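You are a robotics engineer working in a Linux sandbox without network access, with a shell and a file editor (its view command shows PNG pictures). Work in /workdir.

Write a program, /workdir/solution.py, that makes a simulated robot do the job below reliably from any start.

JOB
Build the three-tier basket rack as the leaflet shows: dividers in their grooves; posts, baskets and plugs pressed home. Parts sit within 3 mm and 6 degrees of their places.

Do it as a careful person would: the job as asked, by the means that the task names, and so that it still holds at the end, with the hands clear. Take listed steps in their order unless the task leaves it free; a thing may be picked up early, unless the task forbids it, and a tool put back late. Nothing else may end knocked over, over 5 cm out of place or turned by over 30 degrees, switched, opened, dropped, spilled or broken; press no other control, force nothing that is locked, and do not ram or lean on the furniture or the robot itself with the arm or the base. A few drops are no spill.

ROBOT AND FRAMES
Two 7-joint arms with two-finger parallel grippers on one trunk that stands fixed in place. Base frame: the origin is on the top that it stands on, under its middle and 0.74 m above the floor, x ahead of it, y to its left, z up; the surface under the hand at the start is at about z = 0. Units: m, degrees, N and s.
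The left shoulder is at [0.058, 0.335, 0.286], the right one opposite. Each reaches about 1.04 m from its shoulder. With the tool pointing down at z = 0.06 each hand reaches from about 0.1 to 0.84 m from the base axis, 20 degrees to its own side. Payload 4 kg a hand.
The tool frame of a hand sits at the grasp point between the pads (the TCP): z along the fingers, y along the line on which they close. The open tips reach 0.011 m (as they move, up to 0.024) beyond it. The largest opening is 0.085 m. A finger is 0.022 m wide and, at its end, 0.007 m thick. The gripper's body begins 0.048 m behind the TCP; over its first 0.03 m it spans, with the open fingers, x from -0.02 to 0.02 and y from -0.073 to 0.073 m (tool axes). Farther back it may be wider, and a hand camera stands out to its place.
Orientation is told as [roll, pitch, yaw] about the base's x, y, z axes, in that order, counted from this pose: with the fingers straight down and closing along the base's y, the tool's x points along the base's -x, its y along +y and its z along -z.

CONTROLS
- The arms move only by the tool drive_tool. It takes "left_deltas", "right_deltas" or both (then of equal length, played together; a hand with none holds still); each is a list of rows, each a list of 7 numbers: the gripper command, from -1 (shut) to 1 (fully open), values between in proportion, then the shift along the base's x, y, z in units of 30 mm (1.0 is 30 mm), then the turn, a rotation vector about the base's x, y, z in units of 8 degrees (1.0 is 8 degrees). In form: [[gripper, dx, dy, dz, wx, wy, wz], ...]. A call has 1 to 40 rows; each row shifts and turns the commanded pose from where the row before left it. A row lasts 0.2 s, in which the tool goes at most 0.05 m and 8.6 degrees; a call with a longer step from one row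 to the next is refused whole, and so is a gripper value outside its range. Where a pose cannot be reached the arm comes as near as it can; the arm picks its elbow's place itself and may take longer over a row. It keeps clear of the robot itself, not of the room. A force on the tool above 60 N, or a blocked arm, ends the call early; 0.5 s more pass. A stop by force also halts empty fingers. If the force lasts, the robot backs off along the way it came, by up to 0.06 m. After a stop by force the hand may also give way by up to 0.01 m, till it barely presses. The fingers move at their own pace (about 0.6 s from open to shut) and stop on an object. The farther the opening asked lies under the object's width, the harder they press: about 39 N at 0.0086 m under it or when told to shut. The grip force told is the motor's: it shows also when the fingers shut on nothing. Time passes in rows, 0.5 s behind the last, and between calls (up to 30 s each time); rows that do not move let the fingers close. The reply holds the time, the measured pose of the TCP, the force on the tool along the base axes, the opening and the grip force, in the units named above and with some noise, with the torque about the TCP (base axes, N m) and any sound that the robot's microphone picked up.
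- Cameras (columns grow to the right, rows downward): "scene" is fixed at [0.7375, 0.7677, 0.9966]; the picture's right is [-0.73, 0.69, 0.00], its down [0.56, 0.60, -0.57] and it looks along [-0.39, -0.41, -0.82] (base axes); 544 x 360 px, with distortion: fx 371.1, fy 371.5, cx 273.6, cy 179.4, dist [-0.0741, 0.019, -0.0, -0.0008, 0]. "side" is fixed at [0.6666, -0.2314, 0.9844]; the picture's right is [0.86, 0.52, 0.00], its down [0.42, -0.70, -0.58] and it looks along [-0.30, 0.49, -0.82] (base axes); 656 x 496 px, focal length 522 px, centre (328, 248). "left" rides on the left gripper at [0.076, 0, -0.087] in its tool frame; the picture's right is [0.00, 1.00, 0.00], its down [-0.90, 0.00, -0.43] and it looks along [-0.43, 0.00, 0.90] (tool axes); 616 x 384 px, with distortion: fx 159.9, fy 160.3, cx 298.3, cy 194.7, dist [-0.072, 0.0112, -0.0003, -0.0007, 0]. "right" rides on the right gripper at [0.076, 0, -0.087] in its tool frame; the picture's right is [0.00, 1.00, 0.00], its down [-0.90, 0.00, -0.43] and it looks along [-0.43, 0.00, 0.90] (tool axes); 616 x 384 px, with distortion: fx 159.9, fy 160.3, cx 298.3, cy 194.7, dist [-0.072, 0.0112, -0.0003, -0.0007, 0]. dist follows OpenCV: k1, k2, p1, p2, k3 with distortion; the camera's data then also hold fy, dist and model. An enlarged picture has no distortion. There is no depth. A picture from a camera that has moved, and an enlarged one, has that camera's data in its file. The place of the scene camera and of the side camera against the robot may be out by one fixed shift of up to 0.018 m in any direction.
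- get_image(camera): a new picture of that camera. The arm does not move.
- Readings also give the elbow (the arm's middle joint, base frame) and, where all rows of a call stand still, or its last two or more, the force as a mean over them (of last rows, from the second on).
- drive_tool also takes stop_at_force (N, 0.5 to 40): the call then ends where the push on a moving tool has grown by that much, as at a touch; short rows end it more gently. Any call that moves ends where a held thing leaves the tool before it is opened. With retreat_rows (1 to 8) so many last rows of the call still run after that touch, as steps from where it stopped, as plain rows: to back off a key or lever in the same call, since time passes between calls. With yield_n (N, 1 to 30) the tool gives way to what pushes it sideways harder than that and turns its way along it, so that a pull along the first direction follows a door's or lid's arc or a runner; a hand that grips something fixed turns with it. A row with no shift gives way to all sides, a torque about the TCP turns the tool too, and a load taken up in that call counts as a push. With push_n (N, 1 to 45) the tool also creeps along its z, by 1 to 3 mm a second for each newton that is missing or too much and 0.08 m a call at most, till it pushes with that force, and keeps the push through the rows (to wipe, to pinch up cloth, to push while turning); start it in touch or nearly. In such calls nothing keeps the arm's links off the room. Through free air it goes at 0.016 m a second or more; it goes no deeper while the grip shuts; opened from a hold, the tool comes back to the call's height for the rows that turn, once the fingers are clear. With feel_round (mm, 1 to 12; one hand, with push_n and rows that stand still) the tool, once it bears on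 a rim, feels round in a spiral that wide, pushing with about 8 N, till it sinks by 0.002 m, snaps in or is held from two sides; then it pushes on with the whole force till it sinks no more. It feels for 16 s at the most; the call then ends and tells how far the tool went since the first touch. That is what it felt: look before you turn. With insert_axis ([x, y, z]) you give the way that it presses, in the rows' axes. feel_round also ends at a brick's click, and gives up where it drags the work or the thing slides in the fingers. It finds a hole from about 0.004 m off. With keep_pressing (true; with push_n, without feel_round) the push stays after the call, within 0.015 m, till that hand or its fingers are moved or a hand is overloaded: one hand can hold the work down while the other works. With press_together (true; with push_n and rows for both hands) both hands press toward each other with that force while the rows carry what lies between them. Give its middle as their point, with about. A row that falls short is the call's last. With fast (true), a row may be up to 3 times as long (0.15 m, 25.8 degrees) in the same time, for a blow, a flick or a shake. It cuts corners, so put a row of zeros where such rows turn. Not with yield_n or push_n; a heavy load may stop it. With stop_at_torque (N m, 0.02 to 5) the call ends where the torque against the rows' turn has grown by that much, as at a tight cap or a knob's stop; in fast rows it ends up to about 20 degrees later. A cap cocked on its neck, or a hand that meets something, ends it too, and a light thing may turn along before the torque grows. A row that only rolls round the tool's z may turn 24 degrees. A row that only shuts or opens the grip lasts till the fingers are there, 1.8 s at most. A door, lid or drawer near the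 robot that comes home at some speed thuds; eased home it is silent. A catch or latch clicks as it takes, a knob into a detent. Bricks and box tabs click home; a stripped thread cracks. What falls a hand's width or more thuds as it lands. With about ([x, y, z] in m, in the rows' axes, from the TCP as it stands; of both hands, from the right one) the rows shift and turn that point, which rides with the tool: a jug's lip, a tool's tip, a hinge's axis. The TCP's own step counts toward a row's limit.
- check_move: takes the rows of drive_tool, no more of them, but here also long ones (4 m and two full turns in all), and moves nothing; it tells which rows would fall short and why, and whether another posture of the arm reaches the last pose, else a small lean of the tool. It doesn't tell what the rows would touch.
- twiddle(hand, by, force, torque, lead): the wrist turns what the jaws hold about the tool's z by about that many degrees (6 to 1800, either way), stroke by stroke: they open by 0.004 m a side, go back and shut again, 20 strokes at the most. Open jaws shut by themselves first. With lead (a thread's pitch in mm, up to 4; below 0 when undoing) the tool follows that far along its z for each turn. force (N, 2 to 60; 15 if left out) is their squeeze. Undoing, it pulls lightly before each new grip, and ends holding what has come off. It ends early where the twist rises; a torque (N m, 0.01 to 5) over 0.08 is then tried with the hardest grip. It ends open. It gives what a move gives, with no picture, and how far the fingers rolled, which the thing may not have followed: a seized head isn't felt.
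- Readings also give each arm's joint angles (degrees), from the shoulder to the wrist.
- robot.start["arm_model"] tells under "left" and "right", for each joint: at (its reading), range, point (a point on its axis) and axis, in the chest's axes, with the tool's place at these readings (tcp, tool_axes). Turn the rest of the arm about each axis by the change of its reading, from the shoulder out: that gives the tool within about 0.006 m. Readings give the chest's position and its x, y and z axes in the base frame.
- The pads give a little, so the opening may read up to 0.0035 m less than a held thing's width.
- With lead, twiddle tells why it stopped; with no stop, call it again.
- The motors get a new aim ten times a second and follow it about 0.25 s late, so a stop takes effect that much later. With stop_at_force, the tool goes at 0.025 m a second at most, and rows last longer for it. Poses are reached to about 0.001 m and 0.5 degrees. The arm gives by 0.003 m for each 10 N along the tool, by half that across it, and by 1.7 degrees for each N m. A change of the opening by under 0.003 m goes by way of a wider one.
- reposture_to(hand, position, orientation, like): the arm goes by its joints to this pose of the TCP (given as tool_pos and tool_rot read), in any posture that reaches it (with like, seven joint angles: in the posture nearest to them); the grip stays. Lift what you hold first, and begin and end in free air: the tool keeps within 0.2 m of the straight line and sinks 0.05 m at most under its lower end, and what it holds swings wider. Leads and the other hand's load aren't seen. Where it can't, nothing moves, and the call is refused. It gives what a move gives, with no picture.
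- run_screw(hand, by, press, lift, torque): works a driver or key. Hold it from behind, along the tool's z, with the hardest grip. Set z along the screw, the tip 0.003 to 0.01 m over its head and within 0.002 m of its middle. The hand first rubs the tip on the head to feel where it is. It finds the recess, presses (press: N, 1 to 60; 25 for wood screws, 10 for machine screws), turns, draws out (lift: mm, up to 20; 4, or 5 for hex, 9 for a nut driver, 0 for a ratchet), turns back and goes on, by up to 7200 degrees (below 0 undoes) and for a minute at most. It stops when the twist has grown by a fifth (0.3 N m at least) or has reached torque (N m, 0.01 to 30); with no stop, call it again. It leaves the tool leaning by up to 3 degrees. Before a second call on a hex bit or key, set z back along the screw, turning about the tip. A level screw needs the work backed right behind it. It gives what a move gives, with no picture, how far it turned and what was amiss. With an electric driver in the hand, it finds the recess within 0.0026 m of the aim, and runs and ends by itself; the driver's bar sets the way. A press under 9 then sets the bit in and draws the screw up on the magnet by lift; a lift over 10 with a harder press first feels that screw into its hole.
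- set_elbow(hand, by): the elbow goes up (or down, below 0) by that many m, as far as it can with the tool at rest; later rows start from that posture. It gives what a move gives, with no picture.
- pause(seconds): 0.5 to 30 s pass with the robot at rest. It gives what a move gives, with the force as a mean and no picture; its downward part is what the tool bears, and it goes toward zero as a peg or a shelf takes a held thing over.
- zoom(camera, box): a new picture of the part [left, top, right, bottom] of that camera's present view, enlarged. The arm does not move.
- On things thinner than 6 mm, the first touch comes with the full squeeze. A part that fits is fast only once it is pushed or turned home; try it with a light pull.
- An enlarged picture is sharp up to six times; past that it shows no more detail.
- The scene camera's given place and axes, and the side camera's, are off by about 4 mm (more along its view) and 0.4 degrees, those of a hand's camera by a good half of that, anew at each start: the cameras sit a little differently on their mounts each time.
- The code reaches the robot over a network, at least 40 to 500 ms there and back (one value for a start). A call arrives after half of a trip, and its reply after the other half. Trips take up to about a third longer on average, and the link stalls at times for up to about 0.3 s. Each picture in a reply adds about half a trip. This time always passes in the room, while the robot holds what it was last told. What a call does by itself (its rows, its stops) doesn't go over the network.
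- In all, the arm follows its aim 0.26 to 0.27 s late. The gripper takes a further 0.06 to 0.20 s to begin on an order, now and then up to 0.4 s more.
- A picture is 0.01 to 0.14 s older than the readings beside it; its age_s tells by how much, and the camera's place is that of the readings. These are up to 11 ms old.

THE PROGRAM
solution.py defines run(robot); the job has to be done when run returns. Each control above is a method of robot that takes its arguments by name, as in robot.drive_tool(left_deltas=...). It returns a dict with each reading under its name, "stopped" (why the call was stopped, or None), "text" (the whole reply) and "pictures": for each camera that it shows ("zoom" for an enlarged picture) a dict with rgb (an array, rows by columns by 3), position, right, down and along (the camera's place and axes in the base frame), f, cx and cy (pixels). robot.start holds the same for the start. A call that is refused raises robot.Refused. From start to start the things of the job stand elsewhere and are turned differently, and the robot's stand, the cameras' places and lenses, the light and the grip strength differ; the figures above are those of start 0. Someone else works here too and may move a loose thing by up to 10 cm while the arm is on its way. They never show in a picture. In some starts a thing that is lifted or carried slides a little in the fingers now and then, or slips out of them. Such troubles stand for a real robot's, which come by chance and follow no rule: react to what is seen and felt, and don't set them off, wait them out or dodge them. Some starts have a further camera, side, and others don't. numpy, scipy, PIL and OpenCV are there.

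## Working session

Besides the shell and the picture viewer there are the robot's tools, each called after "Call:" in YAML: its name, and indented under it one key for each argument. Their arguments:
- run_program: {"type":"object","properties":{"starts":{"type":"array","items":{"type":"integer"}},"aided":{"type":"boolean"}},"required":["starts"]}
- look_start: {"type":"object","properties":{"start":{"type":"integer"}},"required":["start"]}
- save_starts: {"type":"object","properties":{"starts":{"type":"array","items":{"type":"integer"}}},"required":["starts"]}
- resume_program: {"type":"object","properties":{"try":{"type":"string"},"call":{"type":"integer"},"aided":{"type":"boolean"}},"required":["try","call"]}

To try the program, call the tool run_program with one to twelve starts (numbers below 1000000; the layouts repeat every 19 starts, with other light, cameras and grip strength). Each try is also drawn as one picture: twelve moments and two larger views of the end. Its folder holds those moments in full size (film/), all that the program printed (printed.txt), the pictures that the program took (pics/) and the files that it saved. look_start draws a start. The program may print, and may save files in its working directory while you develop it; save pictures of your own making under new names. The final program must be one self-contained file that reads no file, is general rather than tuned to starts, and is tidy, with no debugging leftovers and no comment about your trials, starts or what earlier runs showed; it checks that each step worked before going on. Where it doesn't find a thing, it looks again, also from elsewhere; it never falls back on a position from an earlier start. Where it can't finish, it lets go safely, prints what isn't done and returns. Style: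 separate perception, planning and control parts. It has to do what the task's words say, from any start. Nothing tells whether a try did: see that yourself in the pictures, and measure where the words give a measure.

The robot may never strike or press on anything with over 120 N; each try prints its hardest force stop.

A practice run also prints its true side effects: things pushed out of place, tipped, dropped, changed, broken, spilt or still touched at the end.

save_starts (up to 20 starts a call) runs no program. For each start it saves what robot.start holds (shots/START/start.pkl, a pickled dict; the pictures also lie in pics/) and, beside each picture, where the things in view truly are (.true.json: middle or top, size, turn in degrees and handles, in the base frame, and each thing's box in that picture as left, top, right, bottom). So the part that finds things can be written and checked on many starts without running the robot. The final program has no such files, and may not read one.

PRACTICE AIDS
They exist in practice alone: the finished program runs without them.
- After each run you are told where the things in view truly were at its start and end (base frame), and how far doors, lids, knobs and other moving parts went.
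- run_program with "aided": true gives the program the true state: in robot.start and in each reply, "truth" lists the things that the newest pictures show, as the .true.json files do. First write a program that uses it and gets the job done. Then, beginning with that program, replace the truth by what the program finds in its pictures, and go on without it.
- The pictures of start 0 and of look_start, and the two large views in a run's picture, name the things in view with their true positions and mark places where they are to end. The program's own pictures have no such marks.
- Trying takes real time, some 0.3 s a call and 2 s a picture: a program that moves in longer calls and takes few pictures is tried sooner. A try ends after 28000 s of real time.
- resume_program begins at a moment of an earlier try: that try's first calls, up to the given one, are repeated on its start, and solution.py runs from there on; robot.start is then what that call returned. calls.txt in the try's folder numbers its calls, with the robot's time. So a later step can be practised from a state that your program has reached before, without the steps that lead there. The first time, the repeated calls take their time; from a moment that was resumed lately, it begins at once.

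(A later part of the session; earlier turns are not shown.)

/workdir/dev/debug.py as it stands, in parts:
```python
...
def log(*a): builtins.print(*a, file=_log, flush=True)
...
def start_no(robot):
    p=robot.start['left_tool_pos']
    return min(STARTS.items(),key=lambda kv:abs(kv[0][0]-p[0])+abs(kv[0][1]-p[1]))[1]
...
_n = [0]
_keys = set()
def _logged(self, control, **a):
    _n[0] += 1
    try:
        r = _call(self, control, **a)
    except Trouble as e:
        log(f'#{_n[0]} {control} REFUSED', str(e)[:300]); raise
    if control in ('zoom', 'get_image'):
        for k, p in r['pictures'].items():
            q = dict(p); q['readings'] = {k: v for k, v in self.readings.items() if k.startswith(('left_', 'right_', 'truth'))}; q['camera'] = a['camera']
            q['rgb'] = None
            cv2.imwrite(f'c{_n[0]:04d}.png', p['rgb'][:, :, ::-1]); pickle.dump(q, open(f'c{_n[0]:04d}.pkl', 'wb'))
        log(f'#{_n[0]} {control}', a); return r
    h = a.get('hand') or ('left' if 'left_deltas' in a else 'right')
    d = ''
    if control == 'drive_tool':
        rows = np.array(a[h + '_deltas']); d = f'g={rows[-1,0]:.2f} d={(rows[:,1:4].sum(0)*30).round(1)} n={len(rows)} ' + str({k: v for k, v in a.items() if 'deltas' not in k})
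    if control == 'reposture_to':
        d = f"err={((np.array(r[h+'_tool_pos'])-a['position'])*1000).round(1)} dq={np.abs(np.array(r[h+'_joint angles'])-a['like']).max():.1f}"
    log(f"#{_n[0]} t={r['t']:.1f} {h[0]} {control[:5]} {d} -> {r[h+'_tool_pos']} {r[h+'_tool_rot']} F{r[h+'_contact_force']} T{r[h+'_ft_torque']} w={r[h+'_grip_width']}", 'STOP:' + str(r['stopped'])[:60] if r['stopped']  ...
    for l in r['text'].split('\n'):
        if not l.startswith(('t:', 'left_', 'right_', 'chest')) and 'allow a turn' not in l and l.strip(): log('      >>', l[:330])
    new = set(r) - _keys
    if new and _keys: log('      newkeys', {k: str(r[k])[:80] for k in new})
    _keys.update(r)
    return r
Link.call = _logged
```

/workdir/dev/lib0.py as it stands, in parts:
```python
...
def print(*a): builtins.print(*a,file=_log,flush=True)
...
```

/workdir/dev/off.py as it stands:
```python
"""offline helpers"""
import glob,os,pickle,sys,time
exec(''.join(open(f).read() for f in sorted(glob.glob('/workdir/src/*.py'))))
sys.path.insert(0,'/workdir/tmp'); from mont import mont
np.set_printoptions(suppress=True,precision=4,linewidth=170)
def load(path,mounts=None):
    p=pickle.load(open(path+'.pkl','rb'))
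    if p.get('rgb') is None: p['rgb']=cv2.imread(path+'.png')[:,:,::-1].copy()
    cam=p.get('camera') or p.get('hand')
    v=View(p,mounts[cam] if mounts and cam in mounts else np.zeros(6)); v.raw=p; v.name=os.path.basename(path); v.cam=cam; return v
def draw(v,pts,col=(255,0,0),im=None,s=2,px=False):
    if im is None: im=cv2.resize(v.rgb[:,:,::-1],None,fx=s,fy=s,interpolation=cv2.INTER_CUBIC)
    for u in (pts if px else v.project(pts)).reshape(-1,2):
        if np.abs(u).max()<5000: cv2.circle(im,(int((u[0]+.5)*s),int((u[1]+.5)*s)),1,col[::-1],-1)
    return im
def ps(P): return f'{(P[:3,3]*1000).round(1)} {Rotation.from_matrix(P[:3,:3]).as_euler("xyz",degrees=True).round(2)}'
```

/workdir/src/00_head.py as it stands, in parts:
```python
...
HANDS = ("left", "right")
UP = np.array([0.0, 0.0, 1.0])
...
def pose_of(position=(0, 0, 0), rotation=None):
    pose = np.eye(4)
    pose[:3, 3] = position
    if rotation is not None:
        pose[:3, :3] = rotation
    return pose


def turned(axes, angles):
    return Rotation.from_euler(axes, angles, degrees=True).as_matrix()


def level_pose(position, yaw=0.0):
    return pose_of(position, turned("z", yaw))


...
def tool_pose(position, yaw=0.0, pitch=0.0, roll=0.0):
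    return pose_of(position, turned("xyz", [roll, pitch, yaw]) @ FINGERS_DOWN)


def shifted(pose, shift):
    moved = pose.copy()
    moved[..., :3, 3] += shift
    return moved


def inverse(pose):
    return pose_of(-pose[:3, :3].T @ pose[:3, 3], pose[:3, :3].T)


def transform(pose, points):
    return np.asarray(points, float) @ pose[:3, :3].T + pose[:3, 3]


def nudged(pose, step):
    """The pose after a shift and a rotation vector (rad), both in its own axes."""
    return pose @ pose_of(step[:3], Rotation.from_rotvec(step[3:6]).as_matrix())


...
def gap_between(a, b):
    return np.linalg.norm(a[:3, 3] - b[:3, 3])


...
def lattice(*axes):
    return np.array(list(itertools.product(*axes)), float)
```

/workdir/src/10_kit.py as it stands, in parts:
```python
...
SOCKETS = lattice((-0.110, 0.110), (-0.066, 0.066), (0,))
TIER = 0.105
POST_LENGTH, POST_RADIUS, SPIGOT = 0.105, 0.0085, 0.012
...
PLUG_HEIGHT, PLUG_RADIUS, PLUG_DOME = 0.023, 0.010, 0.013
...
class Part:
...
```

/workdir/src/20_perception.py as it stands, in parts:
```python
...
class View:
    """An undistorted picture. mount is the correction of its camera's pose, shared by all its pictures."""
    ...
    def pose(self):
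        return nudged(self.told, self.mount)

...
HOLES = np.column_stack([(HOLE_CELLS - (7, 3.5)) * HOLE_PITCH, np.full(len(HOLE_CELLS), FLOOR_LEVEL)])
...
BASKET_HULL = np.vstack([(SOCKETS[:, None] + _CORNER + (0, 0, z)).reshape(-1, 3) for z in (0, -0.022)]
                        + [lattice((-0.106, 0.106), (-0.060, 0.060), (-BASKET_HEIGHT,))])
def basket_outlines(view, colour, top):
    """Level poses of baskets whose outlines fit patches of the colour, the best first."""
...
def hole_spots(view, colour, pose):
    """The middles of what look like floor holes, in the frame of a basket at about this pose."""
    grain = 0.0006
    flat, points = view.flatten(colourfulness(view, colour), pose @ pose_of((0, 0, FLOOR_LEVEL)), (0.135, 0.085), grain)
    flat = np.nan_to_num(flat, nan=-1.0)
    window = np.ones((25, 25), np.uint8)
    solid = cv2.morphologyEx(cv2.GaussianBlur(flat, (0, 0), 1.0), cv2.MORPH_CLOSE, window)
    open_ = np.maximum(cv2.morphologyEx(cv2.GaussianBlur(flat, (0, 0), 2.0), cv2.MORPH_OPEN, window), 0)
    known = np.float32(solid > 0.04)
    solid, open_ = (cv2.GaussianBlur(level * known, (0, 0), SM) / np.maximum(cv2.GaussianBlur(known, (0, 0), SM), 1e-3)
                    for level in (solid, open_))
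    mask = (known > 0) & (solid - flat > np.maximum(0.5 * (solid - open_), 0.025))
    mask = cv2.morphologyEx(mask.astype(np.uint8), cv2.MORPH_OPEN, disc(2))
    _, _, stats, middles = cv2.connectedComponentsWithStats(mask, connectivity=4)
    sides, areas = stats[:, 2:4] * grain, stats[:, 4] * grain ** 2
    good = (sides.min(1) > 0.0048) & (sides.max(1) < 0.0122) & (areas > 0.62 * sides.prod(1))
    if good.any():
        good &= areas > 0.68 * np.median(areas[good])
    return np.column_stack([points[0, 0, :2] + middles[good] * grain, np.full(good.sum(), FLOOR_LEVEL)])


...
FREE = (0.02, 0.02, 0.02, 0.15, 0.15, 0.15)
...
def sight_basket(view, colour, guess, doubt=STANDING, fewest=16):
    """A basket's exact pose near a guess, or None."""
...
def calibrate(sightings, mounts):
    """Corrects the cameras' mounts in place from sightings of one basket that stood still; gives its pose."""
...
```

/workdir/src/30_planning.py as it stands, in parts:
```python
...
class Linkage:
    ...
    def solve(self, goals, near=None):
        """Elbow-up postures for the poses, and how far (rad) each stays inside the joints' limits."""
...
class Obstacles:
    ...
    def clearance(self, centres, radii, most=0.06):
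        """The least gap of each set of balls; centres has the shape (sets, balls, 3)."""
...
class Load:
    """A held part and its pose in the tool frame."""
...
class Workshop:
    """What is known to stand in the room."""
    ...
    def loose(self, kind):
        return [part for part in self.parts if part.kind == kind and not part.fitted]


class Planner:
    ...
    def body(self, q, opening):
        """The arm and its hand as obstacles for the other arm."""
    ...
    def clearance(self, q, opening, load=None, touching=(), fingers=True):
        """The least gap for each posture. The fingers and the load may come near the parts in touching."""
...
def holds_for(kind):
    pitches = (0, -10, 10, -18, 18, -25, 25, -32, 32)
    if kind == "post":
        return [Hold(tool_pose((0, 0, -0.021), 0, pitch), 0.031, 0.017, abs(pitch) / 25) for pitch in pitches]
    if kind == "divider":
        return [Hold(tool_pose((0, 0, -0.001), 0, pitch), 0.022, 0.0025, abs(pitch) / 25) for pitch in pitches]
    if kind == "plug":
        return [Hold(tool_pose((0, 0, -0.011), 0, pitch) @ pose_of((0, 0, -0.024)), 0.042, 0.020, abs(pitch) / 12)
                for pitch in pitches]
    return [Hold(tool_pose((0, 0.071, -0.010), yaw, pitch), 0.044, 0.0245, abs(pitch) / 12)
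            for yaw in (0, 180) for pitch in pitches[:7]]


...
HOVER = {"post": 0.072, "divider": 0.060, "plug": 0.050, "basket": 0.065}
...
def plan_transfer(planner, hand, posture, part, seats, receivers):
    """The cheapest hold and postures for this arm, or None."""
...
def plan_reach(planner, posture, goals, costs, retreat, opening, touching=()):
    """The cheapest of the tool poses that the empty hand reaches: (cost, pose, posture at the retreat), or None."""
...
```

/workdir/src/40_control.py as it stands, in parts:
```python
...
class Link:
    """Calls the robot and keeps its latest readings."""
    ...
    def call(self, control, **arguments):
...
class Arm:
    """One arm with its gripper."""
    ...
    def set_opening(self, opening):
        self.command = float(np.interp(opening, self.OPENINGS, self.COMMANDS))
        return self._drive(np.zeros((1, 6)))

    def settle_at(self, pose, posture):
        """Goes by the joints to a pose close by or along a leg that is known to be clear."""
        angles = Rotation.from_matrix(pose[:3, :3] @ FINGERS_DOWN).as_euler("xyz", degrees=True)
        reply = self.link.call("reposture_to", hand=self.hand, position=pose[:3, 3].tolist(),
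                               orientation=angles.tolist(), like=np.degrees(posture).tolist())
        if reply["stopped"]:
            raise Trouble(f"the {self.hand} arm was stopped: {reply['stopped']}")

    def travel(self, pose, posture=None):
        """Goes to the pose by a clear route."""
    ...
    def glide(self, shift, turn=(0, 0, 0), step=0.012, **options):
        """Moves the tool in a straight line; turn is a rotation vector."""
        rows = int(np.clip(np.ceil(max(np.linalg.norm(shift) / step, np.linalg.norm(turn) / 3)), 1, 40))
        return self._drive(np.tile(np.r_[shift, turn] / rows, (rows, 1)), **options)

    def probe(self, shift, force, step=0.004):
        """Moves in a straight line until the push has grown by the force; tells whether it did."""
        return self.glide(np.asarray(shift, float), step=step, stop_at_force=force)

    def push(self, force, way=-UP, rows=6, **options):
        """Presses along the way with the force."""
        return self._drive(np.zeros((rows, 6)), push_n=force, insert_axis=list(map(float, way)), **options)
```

```bash
cd /workdir && python - <<'EOF'
s=open('src/20_perception.py').read()
s=s.replace("""    known = np.float32(solid > 0.04)
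    solid, open_ = (cv2.GaussianBlur(level * known, (0, 0), SM) / np.maximum(cv2.GaussianBlur(known, (0, 0), SM), 1e-3)
                    for level in (solid, open_))
    mask = (known > 0) &""","""    mask = (solid > 0.04) &""")
open('src/20_perception.py','w').write(s)
s=open('src/30_planning.py').read()
s=s.replace("tool_pose((0, 0.071, -0.010), yaw, pitch), 0.044","tool_pose((0, 0.0660, -0.010), yaw, pitch), 0.044")
s+='''def plan_look(planner, posture, lens, target, distance, slant, bearing, opening, load=None, wrist=None):
    """A clear tool pose and posture from which the camera has the target ahead of the fingers, or None.

    The camera stands about so far from the target, slant degrees off the vertical, toward the bearing
    (degrees from +x; None leaves it free). wrist is the angle wished for the last joint."""
    options = []
    for yaw, extra, more, off in itertools.product(range(0, 360, 20), (0, 0.05, 0.11), (0, 14, 28), (0, 17)):
        tool = tool_pose((0, 0, 0), yaw, 25 - off - slant - more)
        sight = tool[:3, :3] @ turned("y", off) @ lens[:3, 2]
        aside = 0 if bearing is None else abs((yaw - bearing) % 360 - 180)
        options.append((shifted(tool, target - (distance + extra) * sight - tool[:3, :3] @ lens[:3, 3]),
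                        extra / 0.06 + more / 14 + aside / 20 + abs(25 - off - slant - more) / 60))
    poses, costs = map(np.array, zip(*[option for option in options if option[1] < 6]))
    postures, slack = planner.linkage.solve(poses)
    costs = costs + 0.5 * np.abs(postures - posture).max(1) + np.where(slack > 0.06, 0, np.inf)
    if wrist is not None:
        costs += np.abs(np.degrees(postures[:, 6]) - wrist) / 20
    for batch in np.array_split(np.argsort(costs), 12):
        good = batch[(planner.clearance(postures[batch], opening, load) > 0.028) & np.isfinite(costs[batch])]
        if len(good):
            return poses[good[0]], postures[good[0]]
    return None


'''
open('src/30_planning.py','w').write(s)
s=open('src/40_control.py').read()
s+='''class Camera:
    """A hand's camera. It takes enlarged pictures, which have no distortion."""

    def __init__(self, link, arm):
        self.link, self.arm = link, arm
        picture = link.readings["pictures"][arm.hand]
        self.mount = np.zeros(6)
        self.whole = View(picture, self.mount)
        self.distortion = picture.get("dist", (0, 0))[:2]
        self.lens = inverse(arm.pose) @ self.whole.told

    def view(self, points, least=1.6):
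        """A picture, enlarged at least so many times, of the part of the view that holds the points."""
        local = transform(inverse(nudged(self.arm.pose @ self.lens, self.mount)), points)
        rays = np.clip(local[:, :2] / np.maximum(local[:, 2:], 0.01), -1.4, 1.4)
        square = (rays ** 2).sum(1, keepdims=True)
        pixels = rays * (1 + self.distortion[0] * square + self.distortion[1] * square ** 2) * self.whole.focal + self.whole.centre
        size = self.whole.size * np.clip((np.ptp(pixels, axis=0) / self.whole.size).max(), 1 / 6, 1 / least)
        corner = np.clip((pixels.min(0) + pixels.max(0) - size) / 2, 0, self.whole.size - size)
        reply = self.link.call("zoom", camera=self.arm.hand, box=[int(side) for side in (*corner, *(corner + size))])
        return View(reply["pictures"]["zoom"], self.mount)


class Station:
    """Both arms. One works at a time, while the other waits out of its way."""

    PARKED = {"left": tool_pose((0.37, 0.68, 0.36), -140), "right": tool_pose((0.33, -0.33, 0.38), -140)}

    def __init__(self, robot, workshop):
        self.link = Link(robot)
        self.arms = {hand: Arm(self.link, hand, workshop) for hand in HANDS}
        self.cameras = {hand: Camera(self.link, self.arms[hand]) for hand in HANDS}
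        self.parked = {hand: self.arms[hand].linkage.solve(self.PARKED[hand])[0][0] for hand in HANDS}

    def other(self, hand):
        return self.arms[HANDS[1 - HANDS.index(hand)]]

    def mind(self, hand, as_parked=False):
        """Gives the arm, with its planner told where the other one is, or will be."""
        other = self.other(hand)
        self.arms[hand].planner.other_arm = other.planner.body(
            self.parked[other.hand] if as_parked else other.posture, other.opening)
        return self.arms[hand]

    def is_parked(self, hand):
        return gap_between(self.arms[hand].pose, self.PARKED[hand]) < 0.02

    def park(self, hand):
        if not self.is_parked(hand):
            self.mind(hand).travel(self.PARKED[hand], self.parked[hand])

    def use(self, hand):
        self.park(self.other(hand).hand)
        return self.mind(hand)

    def look(self, hand, points, distance, slant=15, bearing=None, wrist=None):
        """Moves the hand's camera to face the points, and takes their picture; None where it can't."""
        arm, camera = self.mind(hand), self.cameras[hand]
        plan = plan_look(arm.planner, arm.posture, camera.lens, np.mean(points, 0), distance, slant, bearing,
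                         arm.opening, arm.load, wrist)
        if plan is None:
            return None
        arm.travel(*plan)
        return camera.view(points)


'''
open('src/40_control.py','w').write(s)
s=open('dev/debug.py').read()
s=s.replace("""        log(f'#{_n[0]} {control}', a); return r""","""        log(f'#{_n[0]} {control}', a, _tag[0]); _tag[0] = ''; _moved(r); return r""")
s=s.replace("_keys = set()","""_keys = set()
_tag = ['']
_truth = []
def _moved(r):
    T = r.get('truth') or []
    if not _truth: _truth.extend(T); return
    for t in T:
        c = np.array(t['centre']); same = [u for u in _truth if u['name'] == t['name']]
        u = min(same, key=lambda u: np.linalg.norm(c - u['centre'])) if same else None
        if u is None or np.linalg.norm(c - u['centre']) > 0.0015 or abs(t['tilt'] - u['tilt']) > 1:
            log('      TRUE', t['name'], t['centre'], 'yaw', t['yaw'], 'tilt', t['tilt']); _truth.append(t)
def ps(P): return f'{(P[:3,3]*1000).round(1)} {Rotation.from_matrix(P[:3,:3]).as_euler("xyz",degrees=True).round(2)}'""")
s=s.replace("q['rgb'] = None","q['rgb'] = None; q['tag'] = _tag[0]")
s=s.replace("    new = set(r) - _keys\n    if new and _keys: log('      newkeys', {k: str(r[k])[:80] for k in new})\n    _keys.update(r)\n","")
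s=s.replace("and 'allow a turn' not in l and l.strip()","and 'allow a turn' not in l and 'as much as was asked' not in l and l.strip()")
open('dev/debug.py','w').write(s)
EOF
cat > dev/e2.py <<'EOF'
def box(c, h): return np.array(c) + lattice((-1, 1), (-1, 1), (-1, 1)) * h
class Exp:
    def __init__(s, robot):
        s.W = Workshop(); s.n = start_no(robot)
        s.W.fixtures = [(pose_of((0.3, 0.3, -0.05)), (1, 1.5, 0.05), 0), (pose_of((0, 0, 0.5)), (0.01, 0.01, 0.5), 0.05),
                  (pose_of((0.035, 0.61, 0.14), turned('y', -25)), (0.01, 0.22, 0.16), 0)]
        s.S = Station(robot, s.W); s.link = s.S.link; s.arms = s.S.arms; s.cams = s.S.cameras
        s.known = {}
        s.note(robot.start)
    def note(s, r):
        for t in r.get('truth', []): s.known[(t['name'], tuple(t['centre']))] = t
    def view(s, h, pts, tag, least=1.6):
        _tag[0] = tag; return s.cams[h].view(pts, least)
    def true(s, kind, near):
        T = [t for t in s.link.readings.get('truth', []) if kind in t['name']]
        return min(T, key=lambda t: np.linalg.norm(np.array(t['centre'][:2]) - near[:2])) if T else None
    def survey(s):
        guard = (pose_of((0.32, 0.3, 0.06)), (0.25, 0.55, 0.06), 0); s.W.fixtures.append(guard); V = []
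        for h, p in (('left', (0.33, 0.52, 0.33)), ('right', (0.33, 0.0, 0.33))):
            a = s.S.mind(h); P = tool_pose(p, 180); a.travel(P, a.linkage.solve(P)[0][0])
        for h, y in (('left', 0.52), ('right', 0.0)):
            V.append(s.view(h, box((0.32, y, 0.03), (0.2, 0.3, 0)), 'survey', 2)); s.note(s.link.readings)
            V.append(s.view(h, box((0.40, y, 0.03), (0.1, 0.2, 0)), 'survey3', 2)); s.note(s.link.readings)
        s.W.fixtures.remove(guard); s.B = {}
        for c, top in (('blue', 0.072), ('pink', 0.06), ('yellow', 0.06)):
            G = [(g, v) for v in V for g in basket_outlines(v, c, top)]; R = [sight_basket(v, c, g) for g, v in G]
            log(c, [(ps(g), r and (len(r.holes), ps(r.pose))) for (g, v), r in zip(G, R)])
            ok = [r.pose for r in R if r] + [g for g, v in G]
            s.B[c] = Part('basket', ok[0], c, c == 'blue')
        s.W.parts = list(s.B.values())
        for (name, c), t in sorted(s.known.items(), key=lambda kv: (kv[0][1][0], -kv[0][1][1] if 'post' in kv[0][0] else kv[0][1][1])):
            for k in ('post', 'divider', 'plug'):
                if k in name: s.W.parts.append(Part(k, level_pose((*c[:2], t['foot_top_z'][1]))))
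        blue = s.B['blue']; G = []
        for h in ('right', 'left'):
            s.S.use(h)
            for wrist, d, slant in ((-100, 0.20, 10), (-30, 0.27, 45), (35, 0.32, 8), (100, 0.22, 30)):
                _tag[0] = 'calib'; v = s.S.look(h, transform(blue.pose, BASKET_HULL), d, slant, wrist=wrist)
                r = v and sight_basket(v, 'blue', blue.pose, FREE); log('  calib', r and (len(r.holes), ps(r.pose)))
                if r: G.append(r)
        blue.pose = calibrate(G, [s.cams[h].mount for h in HANDS])
        log('CALIB', ps(blue.pose), [np.r_[s.cams[h].mount[:3] * 1000, np.degrees(s.cams[h].mount[3:])].round(2) for h in HANDS])
        pickle.dump({h: s.cams[h].mount for h in HANDS}, open('mounts.pk', 'wb'))
    def remeasure(s, h, b, tag='recv'):
        r = sight_basket(s.view(h, transform(b.pose, HOLES), tag, 2), b.colour, b.pose)
        log('  RECV', b.colour, r and (len(r.holes), ps(r.pose)))
        if r: b.pose = r.pose
    def goto(s, a, p): a.settle_at(p, a.linkage.solve(p, near=a.posture)[0][0])
    def fetch(s, part, base, offs, recv, hands=HANDS):
        for attempt in range(3):
            seats = [base.pose @ o for o in offs]
            plans = [p for h in hands for p in [plan_transfer(s.S.mind(h, True).planner, h, s.arms[h].posture, part, seats, recv)] if p]
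            T = min(plans, key=lambda p: p.cost + (0.6 if s.S.is_parked(p.hand) else 0)); T.local = inverse(base.pose) @ T.seat
            log('=== PLAN', part.kind, part.pose[:3, 3], '->', T.seat[:3, 3], T.hand, round(T.hold.cost, 2))
            a = s.S.use(T.hand); H = HOVER[part.kind]
            a.set_opening(T.hold.opening)
            a.travel(shifted(part.pose @ T.pick_turn @ T.hold.pose, H * UP), T.pick_posture)
            if part.kind == 'basket':
                old = part.pose; s.remeasure(a.hand, part, 'hover_basket')
                s.goto(a, shifted(part.pose @ T.pick_turn @ T.hold.pose, H * UP)); break
            s.view(a.hand, transform(part.pose, box((0, 0, -0.015), (0.07, 0.07, 0.015) if part.kind == 'divider' else (0.035, 0.035, 0.015))), 'hover_' + part.kind)
            t = s.true(part.kind, part.pose[:3, 3]); d = np.linalg.norm(np.array(t['centre'][:2]) - part.pose[:2, 3]) if t else 1
            if d < 0.003: break
            log('  MOVED', t); s.view(a.hand, box(part.pose[:3, 3], (0.12, 0.12, 0)), 'wide'); t = s.true(part.kind, part.pose[:3, 3]); part.pose = level_pose((*t['centre'][:2], t['foot_top_z'][1]))
        a.probe(-H * UP, 6)
        if part.kind == 'plug': s.view(a.hand, transform(part.pose, box((0, 0, -0.01), (0.025, 0.025, 0.015))), 'down_plug')
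        a.set_opening(0)
        a.load = Load(part, inverse(T.hold.pose))
        a.glide(H * UP, step=0.008)
        if part.kind != 'post' or s.k == 0: s.inhand(a, 'lifted_')
        a.travel(shifted(T.seat @ T.hold.pose, H * UP), T.seat_posture)
        if part.kind != 'basket': s.remeasure(a.hand, base)
        T.seat = base.pose @ T.local
        return a, T
    def inhand(s, a, tag):
        part = a.load.part; P = a.pose @ a.load.pose
        log('  EXPECT', part.kind, ps(P @ pose_of((0, 0, -{'post': 0.0525, 'plug': 0.0115, 'divider': 0.0245, 'basket': 0.024}[part.kind]))))
        pts = {'post': box((0, 0, -0.075), (0.015, 0.015, 0.04)), 'plug': box((0, 0, -0.01), (0.015, 0.015, 0.015)), 'divider': box((0, 0, -0.025), (0.07, 0.01, 0.025)), 'basket': HOLES}[part.kind]
        v = s.view(a.hand, transform(P, pts), tag + part.kind)
        pickle.dump(P, open(f'c{_n[0]:04d}.exp', 'wb'))
        if part.kind == 'basket':
            r = sight_basket(v, part.colour, P, FREE); log('  INHAND', r and (len(r.holes), ps(inverse(P) @ r.pose)))
            if r: a.load.pose = inverse(a.pose) @ r.pose
    def near(s, a, T, dz, off=(0, 0, 0)): s.goto(a, shifted(T.seat @ inverse(a.load.pose), dz * UP + off))
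    def depth(s, a, T): d = (a.pose @ a.load.pose)[:3, 3] - T.seat[:3, 3]; log('   above seat mm', (d * 1000).round(1)); return d[2]
    def leave(s, a, T, part):
        a.set_opening(T.hold.opening); a.load = None; part.pose = T.seat; part.fitted = True
        a.glide(HOVER[part.kind] * UP)
    def posts_below(s, b): return [p for p in s.W.parts if p.kind == 'post' and p.fitted and p.pose[2, 3] < b.pose[2, 3]]
    def divider(s, basket, x):
        part = s.W.loose('divider')[0]
        a, T = s.fetch(part, basket, [level_pose((x, 0, 0.004), 90)], [basket], ['left'])
        s.inhand(a, 'held_'); P = a.pose @ a.load.pose
        _tag[0] = 'observe'; s.S.look('right', transform(P, box((0, 0, -0.025), (0.08, 0.01, 0.035))), 0.36, 62, -90); pickle.dump(P, open(f'c{_n[0]:04d}.exp', 'wb')); s.S.mind('left')
        s.near(a, T, 0.04)
        a.probe(-0.046 * UP, 5); s.depth(a, T)
        s.leave(a, T, part); s.view('left', transform(part.pose, box((0, 0, -0.025), (0.08, 0.02, 0.03))), 'after_divider'); s.view('right', transform(part.pose, box((0, 0, -0.025), (0.08, 0.02, 0.03))), 'observe_after')
    def post(s, basket, k):
        part = s.W.loose('post')[0]; s.k = k
        a, T = s.fetch(part, basket, [pose_of(SOCKETS[k] + (0, 0, TIER - SPIGOT))], [basket] + s.posts_below(basket))
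        s.inhand(a, 'held_')
        s.near(a, T, 0.02)
        a.probe(-0.024 * UP, 4)
        if s.depth(a, T) > 0.010: a.push(12, feel_round=5)
        else: a.push(14)
        s.depth(a, T); s.leave(a, T, part)
        s.view(a.hand, transform(part.pose, box((0, 0, -0.04), (0.025, 0.025, 0.05))), 'after_post')
    def basket(s, part, below):
        posts = [p for p in s.W.parts if p.kind == 'post' and p.fitted]
        s.remeasure(s.last, below)
        a, T = s.fetch(part, below, [pose_of((0, 0, TIER))], posts + [below])
        s.inhand(a, 'held_'); s.near(a, T, 0.025); s.inhand(a, 'near_')
        for off in (((0.004, 0, 0), (0.003, 0, 0), (0.002, 0, 0)), ((-0.004, 0, 0), (-0.003, 0, 0), (-0.002, 0, 0)), ((0, 0.003, 0), (0, 0.002, 0)), ((0, -0.003, 0), (0, -0.002, 0)), (), ())[s.n % 6] + ((0, 0, 0),):
            s.near(a, T, 0.017, off); log('  OFFSET', off)
            a.probe(-0.021 * UP, 4); d = s.depth(a, T); s.inhand(a, 'touch_'); d = s.depth(a, T)
            if d < 0.008: break
            a.glide(0.012 * UP)
        if s.n % 2: a.push(10); s.depth(a, T); s.inhand(a, 'pushed_'); s.depth(a, T)
        s.leave(a, T, part)
        r = sight_basket(s.view(a.hand, transform(part.pose, HOLES), 'after_basket', 2), part.colour, part.pose, FREE); log('  AFTER', r and ps(inverse(T.seat) @ r.pose))
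        a = s.press(transform(part.pose, (0, 0, -0.045)), (10, 20), [part], [a.hand])
        a.glide(0.06 * UP); r = sight_basket(s.view(a.hand, transform(part.pose, HOLES), 'after_basket', 2), part.colour, part.pose, FREE); log('  AFTER', r and ps(inverse(T.seat) @ r.pose))
        for k in range(4): s.press(transform(part.pose, SOCKETS[k]), (14,), [part] + posts, ['left'])
    def press(s, pt, force, touching, hands=HANDS):
        C = [(y, t) for t in (0, -12, -22) for y in range(0, 360, 30)]
        goals = np.array([tool_pose(pt, y, t) @ pose_of((0, 0, -0.024)) for y, t in C])
        plans = [(p, h) for h in hands for p in [plan_reach(s.S.mind(h, True).planner, s.arms[h].posture, goals, np.array([abs(t) / 10 for y, t in C]), 0.03 * UP, 0.0, touching)] if p]
        (c, g, q), h = min(plans, key=lambda p: p[0][0])
        log('=== PRESS', pt, h); a = s.S.use(h)
        if a.opening > 0.003: a.set_opening(0)
        a.travel(shifted(g, 0.03 * UP), q)
        a.probe(-0.034 * UP, 3); log('   above', ((a.pose[:3, 3] - g[:3, 3]) * 1000).round(1))
        for f in force:
            a.push(f); log('   above', ((a.pose[:3, 3] - g[:3, 3]) * 1000).round(1))
        a.glide(0.035 * UP); return a
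    def plug(s, basket, k):
        part = s.W.loose('plug')[0]
        a, T = s.fetch(part, basket, [pose_of(SOCKETS[k] + (0, 0, PLUG_DOME))], [basket] + s.posts_below(basket))
        s.inhand(a, 'held_'); s.near(a, T, 0.018)
        a.probe(-0.022 * UP, 4)
        if s.depth(a, T) > 0.008: a.push(12, feel_round=5)
        else: a.push(14)
        s.depth(a, T); s.leave(a, T, part); s.view(a.hand, transform(part.pose, box((0, 0, -0.01), (0.025, 0.025, 0.015))), 'after_plug')
def run(robot):
    try:
        e = Exp(robot); e.survey(); B = e.B
        e.divider(B['blue'], -0.04)
        for k in np.argsort(transform(B['blue'].pose, SOCKETS)[:, 1]): e.post(B['blue'], k)
        e.last = [h for h in HANDS if not e.S.is_parked(h)][0]
        e.basket(B['pink'], B['blue'])
        for k in np.argsort(-transform(B['pink'].pose, SOCKETS)[:, 0])[:2]: e.plug(B['pink'], k)
    except Exception:
        import traceback; log(traceback.format_exc())
EOF
dev/build dev/e2.py; cat > tmp/t4.py <<'EOF'
exec(open('dev/off.py').read())
st=pickle.load(open('shots/0/start.pkl','rb'))
W=Workshop(); W.fixtures=[(pose_of((0.3, 0.3, -0.05)), (1, 1.5, 0.05), 0)]; blue=Part('basket',level_pose((0.218,0.3,0.072),90)); W.parts=[blue]
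class R: start=st
S=Station(R,W)
for h in HANDS:
    a=S.mind(h,True); c=S.cameras[h]; print(ps(c.lens)); q=a.posture
    for wrist, d, slant in ((-100, 0.20, 10), (-30, 0.27, 45), (35, 0.32, 8), (100, 0.22, 30)):
        t=time.time(); P,q=plan_look(a.planner,q,c.lens,np.array([0.218,0.3,0.05]),d,slant,None,0.085,None,wrist); C=P@c.lens
        print(h,C[:3,3],np.degrees(q).round(),transform(inverse(C),[0.218,0.3,0.05]),round(time.time()-t,2))
P,q=plan_look(a.planner,q,c.lens,np.array([0.218,0.26,0.11]),0.36,62,-90,0.085); print((P@c.lens)[:3,3],np.degrees(q).round())
EOF
python tmp/t4.py
```

```text
1091 solution.py
[ 74.7  -0.2 -87.1] [-25.44   0.    90.01]
left [0.2259 0.3446 0.2959] [ 18. -14.   0. 137.  -2.  56. -97.] [-0.     -0.0731  0.2391] 0.11
left [0.2514 0.4894 0.2395] [-41.   5.   0. 132. -14.  59. -30.] [-0.    0.    0.27] 0.11
left [0.2539 0.2698 0.3665] [  5. -23.   0. 129.  -0.  75.  35.] [-0.     -0.0936  0.306 ] 0.09
left [0.1942 0.1653 0.2828] [ 37. -10.   0. 137.   5.  55.  60.] [-0.    0.    0.27] 0.1
[ 75.5  -1.3 -87.1] [-25.44   0.03  90.02]
right [0.2958 0.2717 0.2321] [ 76.  55.   0.  49.   1.  76. -96.] [ 0.  -0.   0.2] 0.24
right [0.3988 0.2343 0.2394] [ 58.  56.   0.  43. -20.  85. -76.] [0.   0.   0.27] 0.32
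right [0.3328 0.3418 0.3458] [ 73.  59.   0.  20.   2.  99. -53.] [-0.   -0.    0.32] 0.34
right [0.1243 0.1376 0.1651] [ 85.  33.   0. 109.  61.  15.  98.] [-0.   -0.    0.22] 0.29
[ 0.0585 -0.0164  0.2766] [ 99.   2.   0. 129.  52.  28.  99.]
```

```bash
cd /workdir && sed -i 's/0.36, 62, -90)/0.38, 60, -70)/' dev/e2.py && dev/build dev/e2.py
```

```text
1091 solution.py
```

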